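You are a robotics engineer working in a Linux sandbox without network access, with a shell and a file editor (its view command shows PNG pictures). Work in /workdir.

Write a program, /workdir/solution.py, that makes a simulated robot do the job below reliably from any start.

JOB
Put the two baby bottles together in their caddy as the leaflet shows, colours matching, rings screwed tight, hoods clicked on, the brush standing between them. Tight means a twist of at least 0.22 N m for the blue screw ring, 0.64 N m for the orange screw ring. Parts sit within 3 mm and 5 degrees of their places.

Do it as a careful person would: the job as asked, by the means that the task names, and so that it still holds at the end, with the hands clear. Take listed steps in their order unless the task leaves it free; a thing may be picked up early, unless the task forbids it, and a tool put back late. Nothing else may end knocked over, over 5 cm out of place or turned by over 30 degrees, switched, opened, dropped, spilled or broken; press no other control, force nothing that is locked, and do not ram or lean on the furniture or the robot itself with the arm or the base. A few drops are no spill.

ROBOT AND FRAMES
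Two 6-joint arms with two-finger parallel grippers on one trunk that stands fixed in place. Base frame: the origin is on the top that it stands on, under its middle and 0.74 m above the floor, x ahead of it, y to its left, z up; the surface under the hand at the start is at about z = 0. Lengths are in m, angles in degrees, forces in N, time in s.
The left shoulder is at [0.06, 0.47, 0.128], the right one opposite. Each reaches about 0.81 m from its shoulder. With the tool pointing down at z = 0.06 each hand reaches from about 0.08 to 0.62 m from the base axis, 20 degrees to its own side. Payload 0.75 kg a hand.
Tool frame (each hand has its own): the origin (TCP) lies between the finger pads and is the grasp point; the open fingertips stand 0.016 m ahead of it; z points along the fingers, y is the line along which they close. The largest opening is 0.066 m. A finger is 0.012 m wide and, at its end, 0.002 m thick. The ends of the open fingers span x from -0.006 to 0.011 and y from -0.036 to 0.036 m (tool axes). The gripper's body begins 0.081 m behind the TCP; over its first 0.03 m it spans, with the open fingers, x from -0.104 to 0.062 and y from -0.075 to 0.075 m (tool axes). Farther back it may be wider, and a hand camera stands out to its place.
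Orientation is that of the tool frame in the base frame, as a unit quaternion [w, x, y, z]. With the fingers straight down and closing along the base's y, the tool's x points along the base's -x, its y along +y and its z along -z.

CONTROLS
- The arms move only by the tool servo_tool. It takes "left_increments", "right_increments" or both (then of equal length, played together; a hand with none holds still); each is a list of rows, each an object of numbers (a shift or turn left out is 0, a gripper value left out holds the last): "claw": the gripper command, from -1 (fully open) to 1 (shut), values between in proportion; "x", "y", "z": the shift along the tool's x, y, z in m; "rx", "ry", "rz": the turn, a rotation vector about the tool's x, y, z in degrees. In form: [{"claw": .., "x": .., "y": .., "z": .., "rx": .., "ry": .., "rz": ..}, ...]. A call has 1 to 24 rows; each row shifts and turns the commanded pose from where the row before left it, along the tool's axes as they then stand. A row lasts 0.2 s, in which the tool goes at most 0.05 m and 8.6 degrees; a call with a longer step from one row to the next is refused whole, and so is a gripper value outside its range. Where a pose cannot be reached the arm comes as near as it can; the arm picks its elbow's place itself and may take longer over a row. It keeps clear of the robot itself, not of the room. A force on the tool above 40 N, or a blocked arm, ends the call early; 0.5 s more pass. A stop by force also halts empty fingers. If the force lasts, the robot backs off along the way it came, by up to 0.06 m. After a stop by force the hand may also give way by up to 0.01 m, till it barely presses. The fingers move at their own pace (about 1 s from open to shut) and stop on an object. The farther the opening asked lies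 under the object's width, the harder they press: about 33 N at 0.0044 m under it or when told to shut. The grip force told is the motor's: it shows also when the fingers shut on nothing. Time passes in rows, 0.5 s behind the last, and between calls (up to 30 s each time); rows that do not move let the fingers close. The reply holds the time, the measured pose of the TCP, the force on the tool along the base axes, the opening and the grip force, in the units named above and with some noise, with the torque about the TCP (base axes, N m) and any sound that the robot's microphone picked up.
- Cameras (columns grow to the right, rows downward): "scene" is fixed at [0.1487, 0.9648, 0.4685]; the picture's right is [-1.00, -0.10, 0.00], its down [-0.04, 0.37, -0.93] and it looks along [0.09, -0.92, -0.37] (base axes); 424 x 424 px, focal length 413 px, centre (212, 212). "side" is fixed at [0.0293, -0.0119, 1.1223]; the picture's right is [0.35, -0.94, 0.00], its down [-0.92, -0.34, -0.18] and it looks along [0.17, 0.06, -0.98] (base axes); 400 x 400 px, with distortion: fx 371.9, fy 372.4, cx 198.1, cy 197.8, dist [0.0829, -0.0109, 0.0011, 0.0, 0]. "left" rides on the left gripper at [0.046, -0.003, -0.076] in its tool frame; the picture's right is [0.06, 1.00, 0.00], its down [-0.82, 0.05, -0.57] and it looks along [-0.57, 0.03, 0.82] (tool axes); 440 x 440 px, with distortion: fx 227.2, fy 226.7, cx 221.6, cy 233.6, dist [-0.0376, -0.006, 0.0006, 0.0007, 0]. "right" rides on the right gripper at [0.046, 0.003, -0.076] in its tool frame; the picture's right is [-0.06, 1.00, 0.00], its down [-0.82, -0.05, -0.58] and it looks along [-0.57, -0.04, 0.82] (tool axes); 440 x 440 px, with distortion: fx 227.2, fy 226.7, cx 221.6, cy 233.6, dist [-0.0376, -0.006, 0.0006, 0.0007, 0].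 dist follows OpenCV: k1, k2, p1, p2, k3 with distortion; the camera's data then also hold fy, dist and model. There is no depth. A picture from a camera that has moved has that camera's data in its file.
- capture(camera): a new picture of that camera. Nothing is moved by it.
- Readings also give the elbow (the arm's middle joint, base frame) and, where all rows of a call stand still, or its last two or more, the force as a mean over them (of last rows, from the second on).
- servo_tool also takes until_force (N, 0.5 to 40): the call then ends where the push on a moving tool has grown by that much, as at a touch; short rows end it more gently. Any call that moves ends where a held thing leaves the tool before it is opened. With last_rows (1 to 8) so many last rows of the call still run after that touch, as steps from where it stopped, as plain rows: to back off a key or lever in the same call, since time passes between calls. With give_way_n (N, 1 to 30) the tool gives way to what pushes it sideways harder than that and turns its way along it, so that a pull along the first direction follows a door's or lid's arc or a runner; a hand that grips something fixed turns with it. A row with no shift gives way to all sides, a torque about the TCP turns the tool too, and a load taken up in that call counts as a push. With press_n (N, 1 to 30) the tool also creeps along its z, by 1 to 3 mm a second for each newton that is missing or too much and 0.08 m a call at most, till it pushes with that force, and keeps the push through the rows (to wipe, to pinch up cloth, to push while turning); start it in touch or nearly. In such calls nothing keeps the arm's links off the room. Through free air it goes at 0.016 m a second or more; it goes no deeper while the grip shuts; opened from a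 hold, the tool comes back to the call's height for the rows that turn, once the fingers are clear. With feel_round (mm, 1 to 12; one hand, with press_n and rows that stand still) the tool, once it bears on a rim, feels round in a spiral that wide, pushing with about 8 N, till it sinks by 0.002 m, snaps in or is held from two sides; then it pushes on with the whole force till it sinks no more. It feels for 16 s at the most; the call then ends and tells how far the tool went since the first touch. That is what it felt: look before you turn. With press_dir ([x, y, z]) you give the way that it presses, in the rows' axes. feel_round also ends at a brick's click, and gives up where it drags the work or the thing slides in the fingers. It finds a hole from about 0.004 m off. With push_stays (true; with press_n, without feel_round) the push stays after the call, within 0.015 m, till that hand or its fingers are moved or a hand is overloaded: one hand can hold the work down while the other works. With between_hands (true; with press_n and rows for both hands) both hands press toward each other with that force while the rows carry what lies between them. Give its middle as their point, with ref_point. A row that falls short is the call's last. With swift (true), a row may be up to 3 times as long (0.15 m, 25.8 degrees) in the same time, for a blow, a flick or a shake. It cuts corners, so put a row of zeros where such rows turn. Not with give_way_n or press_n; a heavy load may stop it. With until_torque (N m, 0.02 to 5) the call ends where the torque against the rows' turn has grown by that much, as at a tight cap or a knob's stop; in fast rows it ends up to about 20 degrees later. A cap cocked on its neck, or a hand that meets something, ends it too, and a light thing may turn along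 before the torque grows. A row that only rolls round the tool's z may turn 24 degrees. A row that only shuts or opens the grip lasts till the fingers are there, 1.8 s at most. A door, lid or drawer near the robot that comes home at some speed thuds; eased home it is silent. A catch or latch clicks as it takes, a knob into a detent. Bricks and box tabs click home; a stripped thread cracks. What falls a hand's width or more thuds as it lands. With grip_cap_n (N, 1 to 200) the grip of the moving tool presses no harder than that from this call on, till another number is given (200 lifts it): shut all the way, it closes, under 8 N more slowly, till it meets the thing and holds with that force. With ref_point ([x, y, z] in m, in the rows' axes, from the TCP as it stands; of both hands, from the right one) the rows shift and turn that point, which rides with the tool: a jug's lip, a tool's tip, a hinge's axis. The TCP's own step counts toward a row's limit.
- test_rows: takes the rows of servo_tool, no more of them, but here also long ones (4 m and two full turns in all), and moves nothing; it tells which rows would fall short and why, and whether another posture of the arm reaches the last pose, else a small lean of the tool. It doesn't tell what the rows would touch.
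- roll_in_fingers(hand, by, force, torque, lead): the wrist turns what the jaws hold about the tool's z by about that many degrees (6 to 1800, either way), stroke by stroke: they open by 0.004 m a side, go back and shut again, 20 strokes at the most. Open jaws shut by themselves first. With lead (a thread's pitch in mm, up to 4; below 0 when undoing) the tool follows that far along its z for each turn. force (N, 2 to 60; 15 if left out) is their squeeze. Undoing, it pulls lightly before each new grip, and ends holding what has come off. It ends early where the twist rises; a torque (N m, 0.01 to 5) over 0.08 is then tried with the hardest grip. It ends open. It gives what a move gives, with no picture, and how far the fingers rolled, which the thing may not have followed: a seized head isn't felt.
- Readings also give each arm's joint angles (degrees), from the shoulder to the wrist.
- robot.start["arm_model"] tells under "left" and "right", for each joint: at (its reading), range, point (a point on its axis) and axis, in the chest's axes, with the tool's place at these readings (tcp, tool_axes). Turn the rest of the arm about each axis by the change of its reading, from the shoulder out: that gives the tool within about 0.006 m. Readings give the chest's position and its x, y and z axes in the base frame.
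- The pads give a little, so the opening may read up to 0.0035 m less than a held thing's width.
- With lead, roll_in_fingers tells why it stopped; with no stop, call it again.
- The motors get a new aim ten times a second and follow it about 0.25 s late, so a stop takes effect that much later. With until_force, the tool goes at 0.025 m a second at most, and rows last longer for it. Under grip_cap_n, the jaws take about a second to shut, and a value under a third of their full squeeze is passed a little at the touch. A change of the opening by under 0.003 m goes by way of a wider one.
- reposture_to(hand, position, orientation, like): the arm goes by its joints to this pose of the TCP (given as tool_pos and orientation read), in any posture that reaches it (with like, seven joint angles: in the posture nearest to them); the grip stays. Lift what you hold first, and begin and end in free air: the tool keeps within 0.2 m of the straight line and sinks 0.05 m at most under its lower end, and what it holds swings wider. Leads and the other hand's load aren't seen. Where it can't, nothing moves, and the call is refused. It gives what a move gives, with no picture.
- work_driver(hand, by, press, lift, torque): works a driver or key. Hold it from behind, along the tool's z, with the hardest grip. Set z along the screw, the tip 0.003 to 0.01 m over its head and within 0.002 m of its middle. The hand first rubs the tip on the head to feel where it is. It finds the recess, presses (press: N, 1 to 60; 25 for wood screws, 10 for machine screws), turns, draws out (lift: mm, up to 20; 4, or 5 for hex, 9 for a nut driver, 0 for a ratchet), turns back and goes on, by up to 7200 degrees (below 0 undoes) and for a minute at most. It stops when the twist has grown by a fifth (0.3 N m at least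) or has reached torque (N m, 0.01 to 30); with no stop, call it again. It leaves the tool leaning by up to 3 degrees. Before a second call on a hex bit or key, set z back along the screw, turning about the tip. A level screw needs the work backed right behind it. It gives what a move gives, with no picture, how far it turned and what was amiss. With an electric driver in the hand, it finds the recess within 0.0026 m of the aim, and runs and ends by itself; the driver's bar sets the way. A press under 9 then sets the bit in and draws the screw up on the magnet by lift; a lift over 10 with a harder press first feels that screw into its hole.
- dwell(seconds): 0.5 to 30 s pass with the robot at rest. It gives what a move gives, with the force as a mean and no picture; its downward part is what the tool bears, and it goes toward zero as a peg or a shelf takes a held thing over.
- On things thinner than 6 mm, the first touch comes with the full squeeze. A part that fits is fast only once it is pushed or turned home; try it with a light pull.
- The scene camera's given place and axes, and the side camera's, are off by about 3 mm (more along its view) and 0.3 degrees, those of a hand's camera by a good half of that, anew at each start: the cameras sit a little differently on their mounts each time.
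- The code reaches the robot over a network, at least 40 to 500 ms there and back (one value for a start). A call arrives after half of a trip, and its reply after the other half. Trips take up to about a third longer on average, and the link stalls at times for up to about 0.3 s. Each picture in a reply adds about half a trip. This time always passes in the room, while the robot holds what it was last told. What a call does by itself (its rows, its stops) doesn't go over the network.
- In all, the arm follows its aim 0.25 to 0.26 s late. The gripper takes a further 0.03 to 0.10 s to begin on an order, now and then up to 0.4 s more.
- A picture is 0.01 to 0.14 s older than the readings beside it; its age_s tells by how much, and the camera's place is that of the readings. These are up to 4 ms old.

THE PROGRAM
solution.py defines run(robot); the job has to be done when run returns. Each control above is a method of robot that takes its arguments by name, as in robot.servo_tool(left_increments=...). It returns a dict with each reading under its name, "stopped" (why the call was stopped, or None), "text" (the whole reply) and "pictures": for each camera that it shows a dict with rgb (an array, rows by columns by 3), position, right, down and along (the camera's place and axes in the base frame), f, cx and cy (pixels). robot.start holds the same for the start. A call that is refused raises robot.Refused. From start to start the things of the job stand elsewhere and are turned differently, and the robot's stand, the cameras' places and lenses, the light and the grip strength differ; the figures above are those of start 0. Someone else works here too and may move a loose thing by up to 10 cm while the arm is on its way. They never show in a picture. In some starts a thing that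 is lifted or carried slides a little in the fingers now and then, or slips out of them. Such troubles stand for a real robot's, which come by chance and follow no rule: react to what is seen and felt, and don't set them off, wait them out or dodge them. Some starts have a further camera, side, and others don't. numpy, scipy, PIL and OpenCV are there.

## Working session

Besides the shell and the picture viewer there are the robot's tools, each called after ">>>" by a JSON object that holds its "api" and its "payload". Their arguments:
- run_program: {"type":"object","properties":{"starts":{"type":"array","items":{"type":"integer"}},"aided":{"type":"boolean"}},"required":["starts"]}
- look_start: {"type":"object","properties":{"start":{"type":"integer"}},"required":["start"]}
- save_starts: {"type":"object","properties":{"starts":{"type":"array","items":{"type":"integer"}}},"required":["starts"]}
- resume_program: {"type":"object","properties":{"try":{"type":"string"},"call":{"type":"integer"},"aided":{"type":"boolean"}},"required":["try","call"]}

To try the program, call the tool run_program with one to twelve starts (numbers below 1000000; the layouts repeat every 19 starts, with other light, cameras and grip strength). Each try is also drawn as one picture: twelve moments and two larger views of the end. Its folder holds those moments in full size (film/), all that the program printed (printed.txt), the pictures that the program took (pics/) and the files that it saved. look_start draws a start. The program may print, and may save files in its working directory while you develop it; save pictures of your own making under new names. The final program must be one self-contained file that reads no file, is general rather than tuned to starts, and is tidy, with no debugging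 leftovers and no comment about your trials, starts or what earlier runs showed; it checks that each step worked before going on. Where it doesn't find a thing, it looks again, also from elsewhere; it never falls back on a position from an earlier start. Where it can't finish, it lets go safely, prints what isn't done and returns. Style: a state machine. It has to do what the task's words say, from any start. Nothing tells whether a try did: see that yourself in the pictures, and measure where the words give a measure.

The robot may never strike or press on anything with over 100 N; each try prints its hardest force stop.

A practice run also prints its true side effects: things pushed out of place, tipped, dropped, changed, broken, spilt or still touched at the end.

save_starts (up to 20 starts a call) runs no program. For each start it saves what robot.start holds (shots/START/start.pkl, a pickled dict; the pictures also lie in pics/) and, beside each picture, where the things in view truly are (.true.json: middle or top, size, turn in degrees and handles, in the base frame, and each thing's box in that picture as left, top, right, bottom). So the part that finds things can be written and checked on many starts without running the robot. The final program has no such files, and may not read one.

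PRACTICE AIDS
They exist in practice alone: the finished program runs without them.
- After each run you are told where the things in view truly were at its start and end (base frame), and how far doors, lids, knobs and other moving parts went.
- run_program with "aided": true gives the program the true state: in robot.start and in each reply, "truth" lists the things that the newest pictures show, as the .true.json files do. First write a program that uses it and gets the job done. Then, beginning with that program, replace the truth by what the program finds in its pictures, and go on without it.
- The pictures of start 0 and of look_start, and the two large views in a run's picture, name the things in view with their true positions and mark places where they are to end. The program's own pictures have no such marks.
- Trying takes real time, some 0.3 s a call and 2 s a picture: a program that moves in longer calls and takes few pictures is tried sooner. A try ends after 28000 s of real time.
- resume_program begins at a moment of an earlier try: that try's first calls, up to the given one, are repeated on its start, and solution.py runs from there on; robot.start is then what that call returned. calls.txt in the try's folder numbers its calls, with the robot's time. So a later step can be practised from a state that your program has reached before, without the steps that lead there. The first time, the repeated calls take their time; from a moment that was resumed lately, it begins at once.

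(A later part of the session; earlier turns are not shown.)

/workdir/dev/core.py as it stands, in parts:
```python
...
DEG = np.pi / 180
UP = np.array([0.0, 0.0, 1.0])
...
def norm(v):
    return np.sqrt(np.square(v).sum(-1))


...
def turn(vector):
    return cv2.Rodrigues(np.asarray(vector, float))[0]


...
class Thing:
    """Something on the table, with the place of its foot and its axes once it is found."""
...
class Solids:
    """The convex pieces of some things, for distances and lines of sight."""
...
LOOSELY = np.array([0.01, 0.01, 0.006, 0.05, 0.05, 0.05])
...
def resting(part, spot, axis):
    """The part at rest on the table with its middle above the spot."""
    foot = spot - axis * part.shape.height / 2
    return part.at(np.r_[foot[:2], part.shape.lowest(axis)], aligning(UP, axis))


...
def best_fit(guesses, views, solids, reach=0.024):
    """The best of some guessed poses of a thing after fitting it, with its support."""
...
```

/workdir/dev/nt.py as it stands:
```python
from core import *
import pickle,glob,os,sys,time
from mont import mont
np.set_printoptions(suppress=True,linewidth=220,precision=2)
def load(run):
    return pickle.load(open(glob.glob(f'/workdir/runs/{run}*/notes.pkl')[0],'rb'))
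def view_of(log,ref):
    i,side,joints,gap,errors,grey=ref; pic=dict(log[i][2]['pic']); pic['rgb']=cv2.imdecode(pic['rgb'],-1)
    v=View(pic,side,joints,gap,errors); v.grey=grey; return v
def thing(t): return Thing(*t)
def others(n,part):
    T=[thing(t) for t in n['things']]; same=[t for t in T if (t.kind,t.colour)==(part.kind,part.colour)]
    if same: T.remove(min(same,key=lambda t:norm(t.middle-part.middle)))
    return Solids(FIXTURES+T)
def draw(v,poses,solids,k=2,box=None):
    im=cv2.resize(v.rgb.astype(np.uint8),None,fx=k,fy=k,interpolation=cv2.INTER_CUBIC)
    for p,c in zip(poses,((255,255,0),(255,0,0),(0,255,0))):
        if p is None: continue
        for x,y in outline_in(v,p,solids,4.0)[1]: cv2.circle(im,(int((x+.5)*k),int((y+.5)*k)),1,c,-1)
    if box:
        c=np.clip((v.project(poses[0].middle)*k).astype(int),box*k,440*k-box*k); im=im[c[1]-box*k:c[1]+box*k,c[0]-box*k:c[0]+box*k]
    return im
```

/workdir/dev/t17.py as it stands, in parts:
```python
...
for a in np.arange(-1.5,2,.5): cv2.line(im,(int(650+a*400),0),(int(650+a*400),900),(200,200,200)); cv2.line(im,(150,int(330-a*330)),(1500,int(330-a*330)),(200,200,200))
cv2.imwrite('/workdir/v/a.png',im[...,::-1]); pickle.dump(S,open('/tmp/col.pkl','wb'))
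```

```bash
cd /workdir/dev; export OMP_NUM_THREADS=1 OPENBLAS_NUM_THREADS=1; cat > t26.py <<'E'
from nt import *
seen=set()
for r in ('026_start0','027_start0','027_start1','027_start2','027_start3'):
    log,notes=load(r)
    for i,(n,k,rep) in enumerate(log):
        s=rep.get('stopped')
        if s:
            key=''.join(c for c in s if not c.isdigit())[:60]
            if key not in seen: seen.add(key); print(r,i,n,{a:b for a,b in k.items() if 'incr' not in a}); print(rep['text'][:900]); print('--')
E
python3 t26.py
```

```text
027_start0 99 servo_tool {'until_force': 12}
time: 180.5
left_tool_pos: [0.299, 0.4716, 0.3352]
left_orientation: [0.102, 0.019, 0.995, 0.003]
left_ft_force: [-0.2, 0.4, 0.3]
left_ft_torque: [-0.01, 0.06, 0.01]
left_finger_gap: 0.065
left_gripper_force: 0.0
left_joint angles: [-0.4, -26.6, 0.0, 95.5, 0.0, 99.5, -2.5]
left_elbow: [-0.0237, 0.4699, 0.4237]
right_tool_pos: [0.3004, -0.0515, 0.1428]
right_orientation: [0.019, -0.368, 0.93, -0.009]
right_ft_force: [-2.0, -3.0, -0.1]
right_ft_torque: [0.06, 0.0, 0.0]
right_finger_gap: 0.0416
right_gripper_force: 33.0
right_joint angles: [61.1, 25.0, 0.0, 71.2, -2.2, 82.8, 18.1]
right_elbow: [0.1495, -0.3126, 0.3749]
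right joints allow a turn about the tool's z of: [150.0, -190.0]
chest position: [0.0, -0.0, 0.1279]
chest axes: [[1.0, 0.0, 0.0], [0.0, 1.0, 0.0], [0.0, 0.0, 1.0]]
stopped in row 6 (right hand): the force on the tool changed by as much as was asked; the commanded pose now li
--
027_start1 388 servo_tool {'until_torque': 0.15}
time: 749.4
left_tool_pos: [0.3036, 0.4697, 0.3367]
left_orientation: [0.103, 0.02, 0.994, 0.006]
left_ft_force: [-0.5, 0.3, 0.0]
left_ft_torque: [-0.01, -0.01, 0.02]
left_finger_gap: 0.066
left_gripper_force: 0.1
left_joint angles: [0.6, -25.8, 0.0, 94.7, -0.6, 99.3, -1.9]
left_elbow: [-0.0179, 0.4703, 0.4238]
right_tool_pos: [0.2659, -0.1166, 0.1333]
right_orientation: [0.006, -0.542, 0.84, -0.035]
right_ft_force: [0.7, 0.8, 2.6]
right_ft_torque: [0.1, -0.08, -0.08]
right_finger_gap: 0.0538
right_gripper_force: 32.3
right_joint angles: [61.7, 12.5, 0.0, 92.0, -3.9, 76.9, -3.1]
right_elbow: [0.1215, -0.3608, 0.4059]
right joints allow a turn about the tool's z of: [170.0, -170.0]
chest position: [0.0002, 0.0, 0.1281]
chest axes: [[1.0, 0.0, 0.0], [0.0, 1.0, 0.0], [0.0, 0.0, 1.0]]
stopped in row 21 (right hand): the torque grew by the amount asked; the commanded pose is now the measured 
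--
027_start3 53 servo_tool {}
time: 114.9
left_tool_pos: [0.4393, 0.167, 0.1935]
left_orientation: [-0.025, 0.25, 0.967, -0.032]
left_ft_force: [1.2, 0.2, 0.3]
left_mean force: [-2.52, 1.67, -1.02]
left_ft_torque: [0.04, 0.05, 0.0]
left_finger_gap: 0.0
left_gripper_force: 24.2
left_joint angles: [36.8, 27.4, 0.0, 57.8, 4.5, 96.1, 8.1]
left_elbow: [0.2118, 0.355, 0.3695]
right_tool_pos: [0.3066, -0.4742, 0.339]
right_orientation: [0.11, -0.013, 0.994, -0.024]
right_ft_force: [-0.3, -0.1, -0.1]
right_mean force: [-0.28, -0.01, -0.67]
right_ft_torque: [0.05, 0.04, 0.01]
right_finger_gap: 0.0661
right_gripper_force: 0.1
right_joint angles: [1.4, -25.7, 0.0, 94.3, -3.0, 98.8, -0.9]
right_elbow: [-0.0174, -0.4738, 0.4261]
left joints allow a turn about the tool's z of: [180.0, -160.0]
chest position: [0.0002, -0.0001, 0.128]
chest axes: [[1.0, 0.0, 0.0], [0.0, 1.0, 0.0], [0.0, 0.0, 1.0]]
stopped in row 6 (left hand): the h
--
```

```bash
cd /workdir/dev; export OMP_NUM_THREADS=1 OPENBLAS_NUM_THREADS=1; cat > t26.py <<'E'
from nt import *
log,notes=load('027_start0')
for i in range(92,104):
    n,k,rep=log[i]
    print(i,n,{a:(b if 'incr' not in a else len(b)) for a,b in k.items()},rep.get('right_tool_pos'),rep.get('right_ft_force'),rep.get('right_mean force'),rep.get('stopped'))
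log,notes=load('027_start3')
for i in range(46,55):
    n,k,rep=log[i]
    print(i,n,{a:(b if 'incr' not in a else len(b)) for a,b in k.items()},rep.get('left_tool_pos'),rep.get('left_finger_gap'),rep.get('left_gripper_force'),rep.get('stopped'))
print(log[53][2]['text'][850:])
print(log[53][1])
E
python3 t26.py; cut -c1-170 ../runs/027_start0/out.txt | grep -v '^choose' | sed -n '17,100p'
```

```text
92 capture {'camera': 'right'} None None None None
93 servo_tool {'right_increments': 3} [0.3021, -0.0477, 0.1509] [0.2, 2.1, -0.2] [1.05, 1.75, -1.02] None
94 servo_tool {'right_increments': 3} [0.3022, -0.0478, 0.1511] [0.4, 0.6, 0.2] [0.07, 0.91, -0.19] None
95 servo_tool {'right_increments': 3} [0.3022, -0.0478, 0.1511] [0.6, 1.8, -0.3] [0.58, 1.32, -0.42] None
96 servo_tool {'right_increments': 3} [0.3012, -0.0497, 0.151] [-0.8, -1.8, -0.2] [-0.91, -0.77, -0.93] None
97 servo_tool {'right_increments': 3} [0.301, -0.0484, 0.1511] [-0.4, -0.6, -1.3] [-0.74, -0.78, -0.76] None
98 servo_tool {'right_increments': 3} [0.3025, -0.0495, 0.1516] [-0.1, 0.7, -1.1] [-0.25, 0.13, -0.64] None
99 servo_tool {'right_increments': 8, 'until_force': 12} [0.3004, -0.0515, 0.1428] [-2.0, -3.0, -0.1] None stopped in row 6 (right hand): the force on the tool changed by as much as was asked; the commanded pose now lies on the row's line, as far along as the tool got
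100 servo_tool {'right_increments': 7} [0.3003, -0.0542, 0.2416] [-2.0, -4.6, -2.8] [-2.3, -4.16, -2.35] None
101 servo_tool {'right_increments': 4} [0.3022, -0.0516, 0.2171] [0.0, 1.8, 0.9] [0.81, 0.3, 0.61] None
102 capture {'camera': 'right'} None None None None
103 servo_tool {'right_increments': 3} [0.3015, -0.0508, 0.2118] [0.8, 0.5, 0.8] [0.36, 0.45, 0.88] None
46 servo_tool {'left_increments': 3} [0.4378, 0.1641, 0.1201] 0.0659 0.0 None
47 servo_tool {'left_increments': 3} [0.4388, 0.1672, 0.1172] 0.0659 0.1 None
48 servo_tool {'left_increments': 3} [0.4393, 0.1668, 0.1179] 0.0659 0.1 None
49 servo_tool {'left_increments': 3} [0.4394, 0.1668, 0.1181] 0.0659 0.2 None
50 capture {'camera': 'left'} None None None None
51 servo_tool {'left_increments': 3} [0.4395, 0.1667, 0.1183] 0.0659 0.0 None
52 servo_tool {'left_increments': 1, 'grip_cap_n': 200} [0.4401, 0.1668, 0.1187] 0.042 31.5 None
53 servo_tool {'left_increments': 6} [0.4393, 0.167, 0.1935] 0.0 24.2 stopped in row 6 (left hand): the held thing left the tool; the commanded pose is now the measured one
54 servo_tool {'left_increments': 1, 'grip_cap_n': 200} [0.4393, 0.1673, 0.1934] 0.0655 0.1 None
.0, 0.0, 1.0]]
stopped in row 6 (left hand): the held thing left the tool; the commanded pose is now the measured one
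{'left_increments': [{'x': 0.0006165538041859809, 'y': -0.0018136491976693742, 'z': -0.023176188781613143, 'rx': 0.12568047863734813, 'ry': -0.6290276283417934, 'rz': 0.3374362553686493}, {'x': 0.0005345090266845535, 'y': -0.0014558086793549857, 'z': -0.018694051382151872, 'rx': 0.01224249364704177, 'ry': 0.012240465957768579, 'rz': 0.2686275123399576}, {'x': 0.0005280970106754318, 'y': -0.001404245147927283, 'z': -0.018690108312036754, 'rx': -0.004145653863635748, 'ry': 0.010423949385632975, 'rz': 0.28150667497247783}, {'x': -0.0008762138643555031, 'y': -0.0007979109951715956, 'z': -0.00933840517527147, 'rx': -0.16914367965032498, 'ry': 1.0953274049113513, 'rz': 0.21162539967492194}, {}, {}]}
    caddy 381/391 [0.0, -0.3] -0.01
    check_seat pic 22 sup 0.66 shift [-0.3, -0.7, -0.2] err [0.9, -0.6, -0.2] tilt 0.3/0
  plan orange bottle right tilt 0 cost 0.3 seat [428.2, -165.9, 59.0]
approach  [call 72 pic 22 t=138 real 195] ('bottle', 'orange')
    confirm pic 23 sup 0.76 shift [-0.8, -0.4, 0.0] err [0.1, -0.7, 0.0] tilt 0.0/0
grasp  [call 76 pic 23 t=147 real 203] ('bottle', 'orange')
    confirm pic 24 sup 0.57 shift [0.6, 0.0, 0.0] err [0.6, -0.7, 0.0] tilt 0.0/0
    gap 0.0416 foot in tool [2.6, -0.0, 118.7]
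carry  [call 85 pic 24 t=160 real 213] ('bottle', 'orange')
put_down  [call 87 pic 24 t=164 real 218] ('bottle', 'orange')
    held pic 25 sup 0.46 shift [0.5, -0.9, -1.4] swing -0.4 gap 0.0416 err [0.3, -0.5, 1.0] tilt 0.6/0
    caddy 85/87 [0.0, -0.4] -0.08
    held pic 26 sup 0.40 shift [0.4, -0.7, -0.1] swing 0.5 gap 0.0416 err [-0.3, -1.5, 1.3] tilt 1.1/1
    caddy 78/89 [-0.1, -0.3] -0.02
   STOP 100 stopped in row 6 (right hand): the force on the tool changed by as much as was asked; the commanded pose now l
  TROUBLE the orange bottle does not go down to its place
recover  [call 100 pic 26 t=180 real 238] ('bottle', 'orange')
carry  [call 100 pic 26 t=180 real 238] ('bottle', 'orange')
put_down  [call 102 pic 26 t=184 real 241] ('bottle', 'orange')
    held pic 27 sup 0.50 shift [0.6, -0.9, -0.2] swing 0.5 gap 0.0416 err [0.7, -0.8, 1.1] tilt 0.7/0
    caddy 104/106 [-0.0, 0.3] 0.01
    held pic 28 sup 0.36 shift [0.5, -0.6, 0.2] swing 0.6 gap 0.0416 err [-0.2, -1.1, 1.0] tilt 1.3/1
    caddy 74/74 [0.0, -0.1] -0.05
  TROUBLE the orange bottle does not go down to its place
recover  [call 119 pic 28 t=205 real 267] ('bottle', 'orange')
carry  [call 119 pic 28 t=205 real 267] ('bottle', 'orange')
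put_down  [call 121 pic 28 t=209 real 272] ('bottle', 'orange')
    held pic 29 sup 0.31 shift [-1.0, -0.7, 0.6] swing -0.1 gap 0.0416 err [-0.6, -1.3, 0.8] tilt 0.7/1
    caddy 82/82 [-0.1, 0.1] 0.13
    held pic 30 sup 0.39 shift [-1.4, -1.0, -0.3] swing -2.3 gap 0.0416 err [-0.1, -1.2, 1.8] tilt 1.7/1
    caddy 76/95 [0.0, -0.3] -0.03
check_seat  [call 140 pic 30 t=233 real 302] ('bottle', 'orange')
    caddy 287/293 [0.0, 0.3] -0.01
    check_seat pic 32 sup 0.63 shift [0.3, -0.8, -0.4] err [0.6, -0.8, -0.4] tilt 0.8/0
  plan green tube left tilt 0 cost 0.4 seat [455.2, 126.6, 37.5]
approach  [call 145 pic 32 t=238 real 310] ('tube', 'blue')
    confirm pic 33 sup 0.66 shift [0.4, 1.0, 0.0] err [0.3, 1.2, -0.5] tilt 0.0/0
grasp  [call 149 pic 33 t=248 real 318] ('tube', 'blue')
    confirm pic 34 sup 0.25 shift [1.1, 0.3, -0.0] err [1.4, 1.5, -0.5] tilt 0.0/0
  TROUBLE the green tube is not between the fingers
recover  [call 160 pic 34 t=263 real 330] ('tube', 'blue')
search  [call 164 pic 34 t=268 real 333] ('tube', 'blue')
    caddy 1205/1393 [-0.1, 0.6] 0.04
  plan green tube left tilt 0 cost 0.4 seat [455.3, 126.9, 37.5]
approach  [call 182 pic 42 t=302 real 371] ('tube', 'blue')
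    confirm pic 43 sup 0.67 shift [0.3, 0.6, 0.0] err [0.2, 1.1, -0.5] tilt 0.0/0
grasp  [call 185 pic 43 t=310 real 377] ('tube', 'blue')
    confirm pic 44 sup 0.21 shift [1.3, 0.2, -0.0] err [1.6, 1.4, -0.5] tilt 0.0/0
  TROUBLE the green tube is not between the fingers
recover  [call 194 pic 44 t=322 real 386] ('tube', 'blue')
Traceback (most recent call last):
  File "solution.py", line 1917, in run
    try: _J.run()
         ~~~~~~^^
  File "solution.py", line 1563, in run
    state = state()
  File "solution.py", line 1896, in g
    if time.time() - s.t0 > _CAP or s.troubles > _TROUBLES: raise RuntimeError('development cap')
                                                            ^^^^^^^^^^^^^^^^^^^^^^^^^^^^^^^^^^^^^
RuntimeError: development cap
END calls 194 pics 44 real 386 cpu 37 moves/pics [255.  66.]
```

```bash
cd /workdir/dev; export OMP_NUM_THREADS=1 OPENBLAS_NUM_THREADS=1; cat > t26.py <<'E'
from nt import *
log,notes=load('027_start0')
for i in list(range(86,142)):
    n,k,rep=log[i]
    rows=k.get('right_increments',[])
    tot=np.array([[r.get(a,0) for a in ('x','y','z','rx','ry','rz')] for r in rows]).sum(0)*[1000,1000,1000,1,1,1] if rows else None
    if n=='capture':
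        print(i,[(t['name'],t['centre'],t['tilt']) for t in rep['truth'] if 'caddy' in t['name'] or 'orange feed' in t['name'] or ('orange' in t['name'] and 'feeding' in t['name'])])
    else: print(i,rep['time'],len(rows),tot,rep.get('right_tool_pos'),rep.get('right_ft_force'),rep.get('right_mean force'),rep.get('right_finger_gap'),'until' in str(k),(rep.get('stopped') or '')[:20])
E
python3 t26.py
```

```text
86 164.5 7 [ 45.66 173.26 -13.27  -0.22  -0.51 -15.16] [0.3007, -0.0492, 0.2002] [-1.0, -3.3, -1.8] [-1.41, -2.97, -1.68] 0.0416 False 
87 [('bottle caddy', [0.302, 0.014, 0.015], 0), ('orange feeding bottle', [0.298, -0.054, 0.143], 0)]
88 166.6 5 [ 2.73 -0.64 52.97  0.26  1.17 -0.08] [0.3015, -0.0471, 0.1527] [-0.9, 0.7, 0.8] [0.36, 0.37, 0.48] 0.0416 False 
89 167.8 3 [-0.17 -0.35 -1.16  0.07  0.21  0.05] [0.3002, -0.0492, 0.1498] [-2.4, -2.8, -1.1] [-1.12, -2.8, -1.16] 0.0416 False 
90 169.1 3 [-0.36 -0.42 -9.91 -0.35 -1.32 -0.39] [0.3002, -0.0493, 0.15] [-0.6, -0.1, -1.8] [-0.58, -0.01, -1.84] 0.0416 False 
91 170.3 3 [-0.35 -0.14 -0.41  0.01 -0.15 -0.03] [0.3005, -0.0494, 0.1503] [-0.1, -0.5, -1.5] [-0.2, -0.38, -1.89] 0.0416 False 
92 [('bottle caddy', [0.302, 0.014, 0.015], 0), ('orange feeding bottle', [0.297, -0.054, 0.093], 1)]
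93 172.0 3 [-0.95 -0.2  -0.44 -0.01 -0.23 -0.02] [0.3021, -0.0477, 0.1509] [0.2, 2.1, -0.2] [1.05, 1.75, -1.02] 0.0416 False 
94 173.2 3 [ 0.69  0.2   4.89  0.18  0.77 -0.06] [0.3022, -0.0478, 0.1511] [0.4, 0.6, 0.2] [0.07, 0.91, -0.19] 0.0416 False 
95 174.5 3 [ 0.39 -0.18 -0.21  0.    0.08 -0.04] [0.3022, -0.0478, 0.1511] [0.6, 1.8, -0.3] [0.58, 1.32, -0.42] 0.0416 False 
96 175.8 3 [ 0.34 -0.11 -0.    0.03  0.1  -0.04] [0.3012, -0.0497, 0.151] [-0.8, -1.8, -0.2] [-0.91, -0.77, -0.93] 0.0416 False 
97 177.0 3 [-0.9   0.25  0.11 -0.08 -0.21  0.51] [0.301, -0.0484, 0.1511] [-0.4, -0.6, -1.3] [-0.74, -0.78, -0.76] 0.0416 False 
98 178.3 3 [-0.2  -0.08 -0.13  0.08 -0.06  0.1 ] [0.3025, -0.0495, 0.1516] [-0.1, 0.7, -1.1] [-0.25, 0.13, -0.64] 0.0416 False 
99 180.5 8 [ 4.34  2.51 33.73  0.2   0.3  -0.35] [0.3004, -0.0515, 0.1428] [-2.0, -3.0, -0.1] None 0.0416 True stopped in row 6 (ri
100 182.6 7 [ -4.39  -2.74 -97.97  -0.66  -1.15   0.57] [0.3003, -0.0542, 0.2416] [-2.0, -4.6, -2.8] [-2.3, -4.16, -2.35] 0.0416 False 
101 184.2 4 [ 0.98  1.99 29.06  0.78  1.38 -0.18] [0.3022, -0.0516, 0.2171] [0.0, 1.8, 0.9] [0.81, 0.3, 0.61] 0.0416 False 
102 [('bottle caddy', [0.302, 0.014, 0.015], 0), ('orange feeding bottle', [0.299, -0.056, 0.16], 0)]
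103 185.8 3 [ 0.82  1.06  4.41  0.19  0.1  -0.37] [0.3015, -0.0508, 0.2118] [0.8, 0.5, 0.8] [0.36, 0.45, 0.88] 0.0416 False 
104 187.1 3 [0.47 0.61 2.51 0.13 0.33 0.1 ] [0.2998, -0.051, 0.2071] [-0.9, -2.1, -0.6] [-1.3, -2.26, -1.28] 0.0416 False 
105 188.7 5 [ 2.94  1.24 48.07  0.01  0.   -0.36] [0.2994, -0.0486, 0.1584] [0.6, 1.4, 0.8] [1.26, 2.19, 0.1] 0.0416 False 
106 190.0 3 [-0.49 -2.11 -4.64  0.04 -0.56  0.29] [0.2997, -0.0497, 0.1584] [1.6, 2.4, 0.0] [1.37, 1.84, -0.1] 0.0416 False 
107 191.2 3 [ 0.02 -0.15 -0.    0.01 -0.03 -0.45] [0.2996, -0.0501, 0.157] [2.6, 4.6, 0.0] [1.41, 3.12, 0.86] 0.0416 False 
108 192.5 3 [ 0.05  0.13  0.   -0.05  0.    0.43] [0.2994, -0.0506, 0.1571] [0.4, 0.5, -0.5] [0.16, 0.46, -1.09] 0.0416 False 
109 [('bottle caddy', [0.302, 0.014, 0.015], 0), ('orange feeding bottle', [0.296, -0.056, 0.1], 1)]
110 194.1 3 [-0.05 -0.67 -4.89 -0.21 -1.02  0.05] [0.3, -0.0497, 0.1601] [2.3, 3.7, -0.1] [1.91, 3.97, 0.23] 0.0416 False 
111 195.4 3 [0.6  0.57 5.33 0.13 0.43 0.01] [0.2998, -0.0501, 0.1578] [2.7, 3.4, 0.5] [1.78, 3.52, 0.39] 0.0416 False 
112 196.7 3 [-2.94  1.04  2.51  0.21  0.69 -0.47] [0.2994, -0.0504, 0.1586] [-2.1, -4.0, -0.1] [-1.79, -3.72, -1.82] 0.0416 False 
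113 197.9 3 [ 2.67 -1.07 -0.64 -0.06 -0.41  0.16] [0.2996, -0.0501, 0.1586] [0.7, 1.6, 0.4] [0.38, 1.26, 0.37] 0.0416 False 
114 199.2 3 [ 0.   -0.14  0.01  0.01 -0.02  0.2 ] [0.3004, -0.0506, 0.1582] [1.3, 2.3, 0.8] [1.28, 2.41, 0.4] 0.0416 False 
115 200.4 3 [ 0.1   0.48  0.01 -0.19  0.09 -0.15] [0.2991, -0.0503, 0.1564] [1.1, 2.7, 1.0] [1.63, 2.55, 0.55] 0.0416 False 
116 202.9 9 [ 0.64 -1.33 31.65  0.25  0.47 -0.02] [0.2994, -0.05, 0.132] [0.1, 1.5, 0.2] [0.15, 1.99, 1.12] 0.0416 True 
117 204.2 3 [-2.16  2.53 -1.    0.16  0.13  0.01] [0.2992, -0.0499, 0.1304] [-1.3, -2.1, -0.3] [-1.04, -1.03, -0.47] 0.0416 False 
118 205.4 3 [ 2.97 -1.13 -0.42 -0.09 -0.5  -0.01] [0.2991, -0.0499, 0.1303] [1.7, 2.5, 1.3] [0.63, 2.5, 0.7] 0.0416 False 
119 207.3 6 [ -6.7    0.73 -80.63  -0.03   0.37   0.01] [0.2989, -0.0498, 0.2091] [-1.0, -3.3, -2.0] [-1.63, -3.58, -1.67] 0.0416 False 
120 208.9 4 [ 1.13 -5.59  0.42 -0.14 -0.93  0.68] [0.3007, -0.0494, 0.2046] [1.9, 3.8, 0.7] [1.79, 3.81, 0.76] 0.0416 False 
121 [('bottle caddy', [0.302, 0.014, 0.015], 0), ('orange feeding bottle', [0.299, -0.054, 0.147], 1)]
122 210.9 5 [ 2.7   1.95 44.55 -0.3  -0.2  -0.13] [0.3009, -0.0489, 0.1572] [2.8, 4.5, 1.0] [2.34, 4.56, 0.18] 0.0416 False 
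123 212.2 3 [ 0.43  1.83 -1.77 -0.03 -0.09 -0.41] [0.3005, -0.0498, 0.1593] [2.4, 3.1, 0.0] [2.18, 3.82, -0.11] 0.0416 False 
124 213.4 3 [ 0.18  0.38  4.79  0.15  0.51 -0.22] [0.2998, -0.051, 0.1556] [2.5, 4.9, 0.0] [2.5, 4.28, 0.34] 0.0416 False 
125 214.7 3 [-0.02  0.08 -0.   -0.03 -0.01 -0.03] [0.2998, -0.0509, 0.1557] [1.1, 3.8, 0.2] [2.05, 3.44, 0.34] 0.0416 False 
126 [('bottle caddy', [0.302, 0.014, 0.015], 0), ('orange feeding bottle', [0.298, -0.055, 0.098], 1)]
127 216.3 3 [-2.9   1.66  0.86  0.42  1.79  0.01] [0.2994, -0.0507, 0.1609] [-2.3, -4.2, -1.4] [-2.1, -3.73, -1.58] 0.0416 False 
128 217.6 3 [ 0.52 -0.1   4.57  0.22  0.85 -0.04] [0.2991, -0.0501, 0.1558] [-2.2, -4.1, -1.8] [-2.27, -3.66, -1.68] 0.0416 False 
129 218.8 3 [-0.94 -0.16  0.3   0.28  0.32  0.47] [0.3, -0.0498, 0.1563] [-2.5, -4.3, -1.0] [-2.28, -3.79, -1.62] 0.0416 False 
130 220.1 3 [ 2.45 -0.39 -1.26 -0.24 -0.23 -0.18] [0.2999, -0.0498, 0.1563] [-0.1, 1.5, 0.8] [0.54, 0.85, -0.14] 0.0416 False 
131 221.4 3 [ 0.05  0.14 -0.01 -0.01  0.    0.  ] [0.2999, -0.0498, 0.1562] [0.5, 1.7, 0.3] [0.63, 1.58, 0.26] 0.0416 False 
132 222.6 3 [ 0.01  0.08  0.   -0.02  0.01  0.  ] [0.2999, -0.0499, 0.1561] [0.8, 0.2, -0.4] [0.36, -0.4, -0.34] 0.0416 False 
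133 225.3 9 [-0.2  -1.58 31.77 -0.41  0.49 -0.16] [0.3004, -0.0496, 0.1307] [0.9, 1.7, 1.2] [-0.01, 1.55, 0.73] 0.0416 True 
134 226.5 3 [ 0.71  1.08 -4.21 -0.   -0.66 -0.28] [0.3001, -0.0498, 0.1277] [2.3, 4.2, 0.1] [2.03, 4.1, 0.66] 0.0416 False 
135 227.8 3 [-2.58  0.62  2.55  0.21  0.47  0.45] [0.3, -0.0499, 0.1271] [-1.0, -2.3, -1.1] [-1.25, -2.4, -0.93] 0.0416 False 
136 228.8 2 [ 2.24 -0.41 -7.49 -0.16  0.08 -0.09] [0.2984, -0.0517, 0.1273] [-0.4, 0.2, -2.4] None 0.0416 False 
137 229.9 1 [0 0 0 0 0 0] [0.2981, -0.0528, 0.1279] [0.1, 0.4, -0.8] [-0.07, 0.47, -1.1] 0.0656 False 
138 231.4 4 [  2.29  -1.82 -37.47   0.01   0.08   0.24] [0.2973, -0.0542, 0.1653] [-1.2, -1.0, -1.4] [-0.57, -0.39, -1.63] 0.0656 False 
139 232.8 4 [ -0.59  -0.88 -36.17   0.31   1.01   0.51] [0.297, -0.0538, 0.2101] [-2.6, -4.3, -1.8] [-2.09, -4.24, -1.63] 0.0656 False 
140 233.7 1 [0 0 0 0 0 0] [0.2971, -0.0537, 0.2101] [-1.7, -4.2, -2.0] [-2.23, -4.18, -1.75] 0.0656 False 
141 235.2 4 [ 2.84  1.39 17.93 -0.48 -3.06 -0.31] [0.2984, -0.0525, 0.1838] [2.8, 4.3, 0.7] [2.88, 4.39, 1.34] 0.0656 False 
```

```bash
cd /workdir/dev; export OMP_NUM_THREADS=1 OPENBLAS_NUM_THREADS=1; cat > t26.py <<'E'
from nt import *
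ims=[]
for run,pics in (('027_start0',(33,34)),('027_start2',(34,35)),('027_start3',(27,28)),('027_start1',(76,85))):
    log,notes=load(run)
    caps=[i for i,l in enumerate(log) if l[0]=='capture']
    for n in notes:
        if caps.index(n['views'][-1][0])+1 in pics and n['kind']=='confirm':
            v=view_of(log,n['views'][-1]); p=thing(n['part']); f=n['fit'] and thing(n['fit'])
            ims.append(draw(v,[p,f],others(n,p),2,110))
cv2.imwrite('/workdir/v/a.png',np.vstack([np.hstack(ims[:4]),np.hstack(ims[4:8])])[...,::-1])
log,notes=load('027_start2')
for i in range(134,152):
    n,k,rep=log[i]
    print(i,n,rep.get('time'),rep.get('right_tool_pos'),rep.get('right_ft_force'),[l for l in rep['text'].splitlines() if 'heard' in l],[(t['centre'],t['tilt']) for t in rep['truth'] if 'tube' in t['name']])
E
python3 t26.py
```

```text
134 capture None None None [] [([0.462, -0.018, 0.038], 0), ([0.279, -0.043, 0.102], 0)]
135 servo_tool 255.8 [0.3102, -0.4639, 0.3356] [0.7, 0.3, 0.4] [] [([0.462, -0.018, 0.038], 0), ([0.279, -0.043, 0.102], 0)]
136 servo_tool 260.4 [0.3101, -0.464, 0.3357] [0.1, -0.5, 0.2] [] [([0.462, -0.018, 0.038], 0), ([0.279, -0.043, 0.102], 0)]
137 servo_tool 267.1 [0.4572, -0.014, 0.1498] [-4.5, -4.3, -2.0] [] [([0.462, -0.018, 0.038], 0), ([0.279, -0.043, 0.102], 0)]
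138 capture None None None [] [([0.462, -0.018, 0.038], 0), ([0.279, -0.043, 0.102], 0)]
139 servo_tool 269.1 [0.4583, -0.0219, 0.1053] [4.7, 4.0, -0.1] [] [([0.458, 0.047, 0.038], 180), ([0.279, -0.043, 0.102], 0)]
140 servo_tool 270.5 [0.459, -0.021, 0.1082] [-2.1, -1.5, -0.7] [] [([0.458, 0.047, 0.038], 180), ([0.279, -0.043, 0.102], 0)]
141 servo_tool 271.8 [0.4595, -0.0204, 0.1121] [-1.6, -0.7, -0.4] [] [([0.458, 0.047, 0.038], 180), ([0.279, -0.043, 0.102], 0)]
142 servo_tool 273.2 [0.4606, -0.019, 0.1122] [3.2, 3.5, 0.0] [] [([0.458, 0.047, 0.038], 180), ([0.279, -0.043, 0.102], 0)]
143 servo_tool 275.9 [0.4593, -0.0199, 0.0853] [1.1, 1.1, 0.8] [] [([0.458, 0.047, 0.038], 180), ([0.279, -0.043, 0.102], 0)]
144 servo_tool 277.3 [0.4589, -0.0206, 0.0833] [-4.3, -4.7, -0.8] [] [([0.458, 0.047, 0.038], 180), ([0.279, -0.043, 0.102], 0)]
145 servo_tool 278.7 [0.4608, -0.0193, 0.0839] [0.2, -0.8, 1.3] [] [([0.458, 0.047, 0.038], 180), ([0.279, -0.043, 0.102], 0)]
146 servo_tool 280.0 [0.461, -0.0197, 0.082] [-1.1, -3.2, 0.7] [] [([0.458, 0.047, 0.038], 180), ([0.279, -0.043, 0.102], 0)]
147 capture None None None [] [([0.458, 0.047, 0.038], 180), ([0.279, -0.043, 0.102], 0)]
148 servo_tool 281.6 [0.4609, -0.0198, 0.0818] [-0.4, -1.1, 1.2] [] [([0.458, 0.047, 0.038], 180), ([0.279, -0.043, 0.102], 0)]
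149 servo_tool 282.6 [0.4609, -0.0197, 0.0819] [-0.2, -1.1, -0.9] [] [([0.458, 0.047, 0.038], 180), ([0.279, -0.043, 0.102], 0)]
150 servo_tool 284.1 [0.4608, -0.0183, 0.107] [0.1, -1.2, -1.7] [] [([0.458, 0.047, 0.038], 180), ([0.279, -0.043, 0.102], 0)]
151 servo_tool 285.9 [0.4599, -0.0181, 0.1514] [0.4, 0.3, -1.5] [] [([0.458, 0.047, 0.038], 180), ([0.279, -0.043, 0.102], 0)]
```

View /workdir/v/a.png

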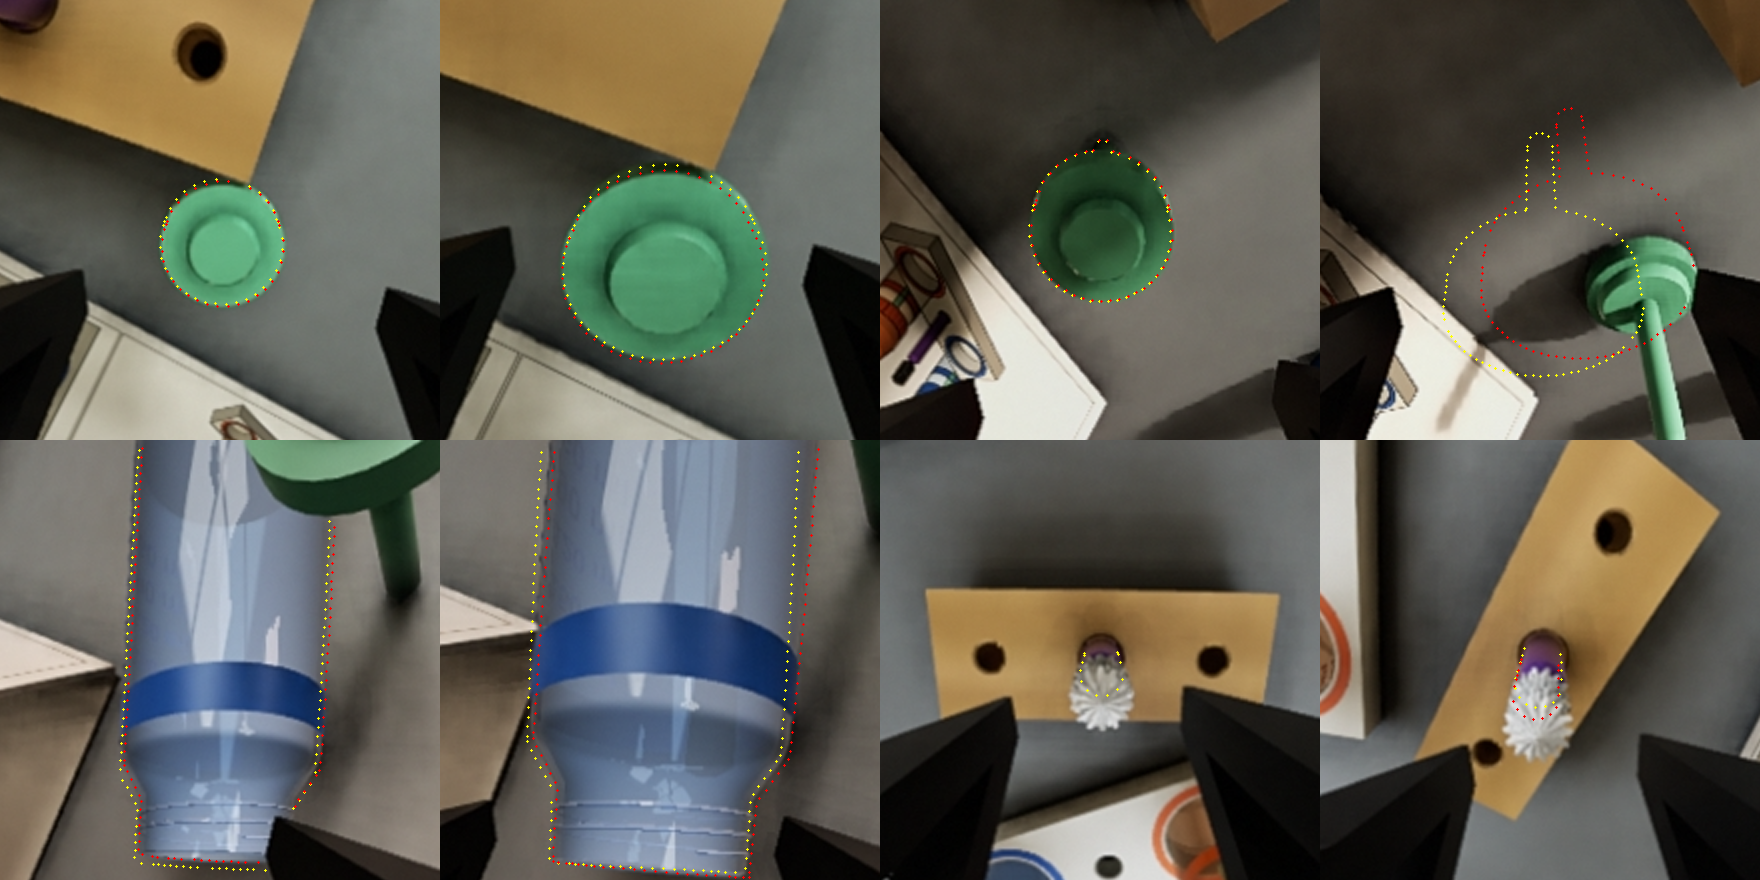

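```bash
cd /workdir; ls runs/027_start2 runs/027_start2/film; cat runs/027_start2/printed.txt | tail -20; sed -n '136,142p' runs/027_start2/calls.txt
```

```text
runs/027_start2:
calls.txt
film
film.png
notes.pkl
out.txt
pics
printed.txt
solution.py

runs/027_start2/film:
00_0s.png
01_20s.png
02_41s.png
03_62s.png
04_100s.png
05_124s.png
06_146s.png
07_172s.png
08_204s.png
09_240s.png
10_284s.png
11_320s.png
grasp: the green tube is not between the fingers
choose: no arm can bring the green tube to its place
choose: no arm can bring the green tube to its place
choose: no arm can bring the green tube to its place
Traceback (most recent call last):
  File "solution.py", line 1917, in run
    try: _J.run()
         ~~~~~~^^
  File "solution.py", line 1563, in run
    state = state()
  File "solution.py", line 1896, in g
    if time.time() - s.t0 > _CAP or s.troubles > _TROUBLES: raise RuntimeError('development cap')
                                                            ^^^^^^^^^^^^^^^^^^^^^^^^^^^^^^^^^^^^^
RuntimeError: development cap
136 255.8 s servo_tool
137 260.4 s servo_tool
138 267.1 s servo_tool
139 267.4 s capture
140 269.1 s servo_tool
141 270.5 s servo_tool
142 271.8 s servo_tool
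```

```bash
cd /workdir/dev; export OMP_NUM_THREADS=1 OPENBLAS_NUM_THREADS=1; cat > t26.py <<'E'
from nt import *
log,notes=load('027_start3')
for i in range(136,142):
    n,k,rep=log[i]
    rows=k.get('left_increments',[])
    print(i,n,len(rows),{a:b for a,b in k.items() if 'incr' not in a},rep.get('left_tool_pos'),rep.get('left_joint angles'),[l for l in rep['text'].splitlines() if 'out of reach' in l])
for i in (71,72,73,74,104,105,106,107): n,k,rep=log[i]; print(i,n,rep.get('left_tool_pos'),rep.get('left_joint angles'))
# commanded pose replay, start 0
log,notes=load('027_start0')
P=None
for i,(n,k,rep) in enumerate(log[:142]):
    if n=='reposture_to' and k['hand']=='right':
        P=np.array(k['position']); R=Rotation.from_quat(np.roll(k['orientation'],-1)).as_matrix(); print('reposture',i)
    rows=k.get('right_increments')
    if rows:
        marks=[(P,R)]
        for r in rows:
            P=P+R@np.array([r.get(a,0) for a in 'xyz']); R=R@turn(np.array([r.get('r'+a,0) for a in 'xyz'])*DEG); marks.append((P,R))
        m=np.array(rep['right_tool_pos'])
        if rep.get('stopped'):
            a,b=marks[5][0],marks[6][0]; s=(m-a)@(b-a)/norm(b-a)**2; print('share',s,(a*1000),(b*1000)); P=a+s*(b-a); R=marks[6][1]
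        if i in (76,86,88,99,100,101,105,116,119,122,133,138,139): print(i,((m-P)*1000).round(1))
log,notes=load('027_start2')
n=[n for n in notes if n['kind']=='confirm'][-1]; v=view_of(log,n['views'][-1])
t=resting(Thing('tube','green'),np.array([.458-.0054,.047-.0029,0]),-UP)
t2,s=best_fit([(t,LOOSELY)],[v],others(n,t),0.012); print(s,t2.middle,t2.axis)
a=draw(v,[t2],others(n,t),6,60); b=draw(v,[t2],Solids([Thing('stand',foot=v.eye-.03*UP)]),6,60)
cv2.imwrite('/workdir/v/a.png',np.hstack([a,b])[...,::-1])
E
python3 t26.py
```

```text
136 servo_tool 10 {} [0.0999, 0.2819, 0.3213] [67.9, -41.5, 0.0, 109.1, 9.8, 92.7, 90.5] []
137 capture 0 {'camera': 'left'} None None []
138 servo_tool 1 {'grip_cap_n': 200} [0.0999, 0.2823, 0.3202] [67.8, -41.6, 0.0, 109.3, 9.9, 92.7, 90.5] []
139 servo_tool 24 {} [0.0537, 0.3885, 0.3131] [103.8, -61.9, 0.0, 116.0, -3.8, 104.0, 120.2] ["left hand out of reach, approached as far as the arm can: row 4 (row 4: the arm can't take that pose from this posture; short by 0.033 m and 1.0 degrees)"]
140 servo_tool 6 {} [0.1201, 0.4451, 0.2526] [132.2, -84.0, 0.0, 128.4, -19.9, 115.7, 142.7] []
141 capture 0 {'camera': 'left'} None None []
71 servo_tool [0.1346, 0.2758, 0.3422] [59.8, -44.3, 0.0, 109.3, 9.6, 84.4, 65.6]
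72 servo_tool [0.5608, 0.2755, 0.1266] [4.7, 43.4, 0.0, 56.9, 50.0, 91.9, 20.2]
73 servo_tool [0.5621, 0.2737, 0.0852] [4.7, 46.3, 0.0, 60.0, 50.7, 88.3, 15.5]
74 capture None None
104 servo_tool [0.1021, 0.3049, 0.3261] [73.8, -44.2, 0.0, 108.5, 1.7, 96.3, 115.9]
105 servo_tool [0.5624, 0.2786, 0.1252] [4.5, 44.8, 0.0, 54.5, 49.5, 93.8, 19.3]
106 servo_tool [0.5645, 0.2771, 0.0849] [4.5, 47.2, 0.0, 58.0, 49.9, 89.5, 14.7]
107 capture None None
reposture 1
76 [ -3.2   3.2 -14.2]
86 [ -1.1  -2.7 -10.6]
88 [-1.4  1.  -5.1]
share 0.1650658521931844 [301.65 -48.59 145.14] [301.49 -48.31 131.23]
99 [-1.2 -3.  -0. ]
100 [-0.8 -4.4  0.6]
101 [ 1.6 -3.2  5.3]
105 [1.  0.4 1.7]
116 [-2.4  2.   4.5]
119 [-0.8 -3.2 -0.5]
122 [-1.2  2.8 -7.5]
133 [-1.8  1.8  5.1]
138 [-2.3 -2.4 -6.9]
139 [-3.  -3.3  1.7]
0.5647104591408084 [0.45 0.04 0.04] [ 0.01  0.01 -1.  ]
```

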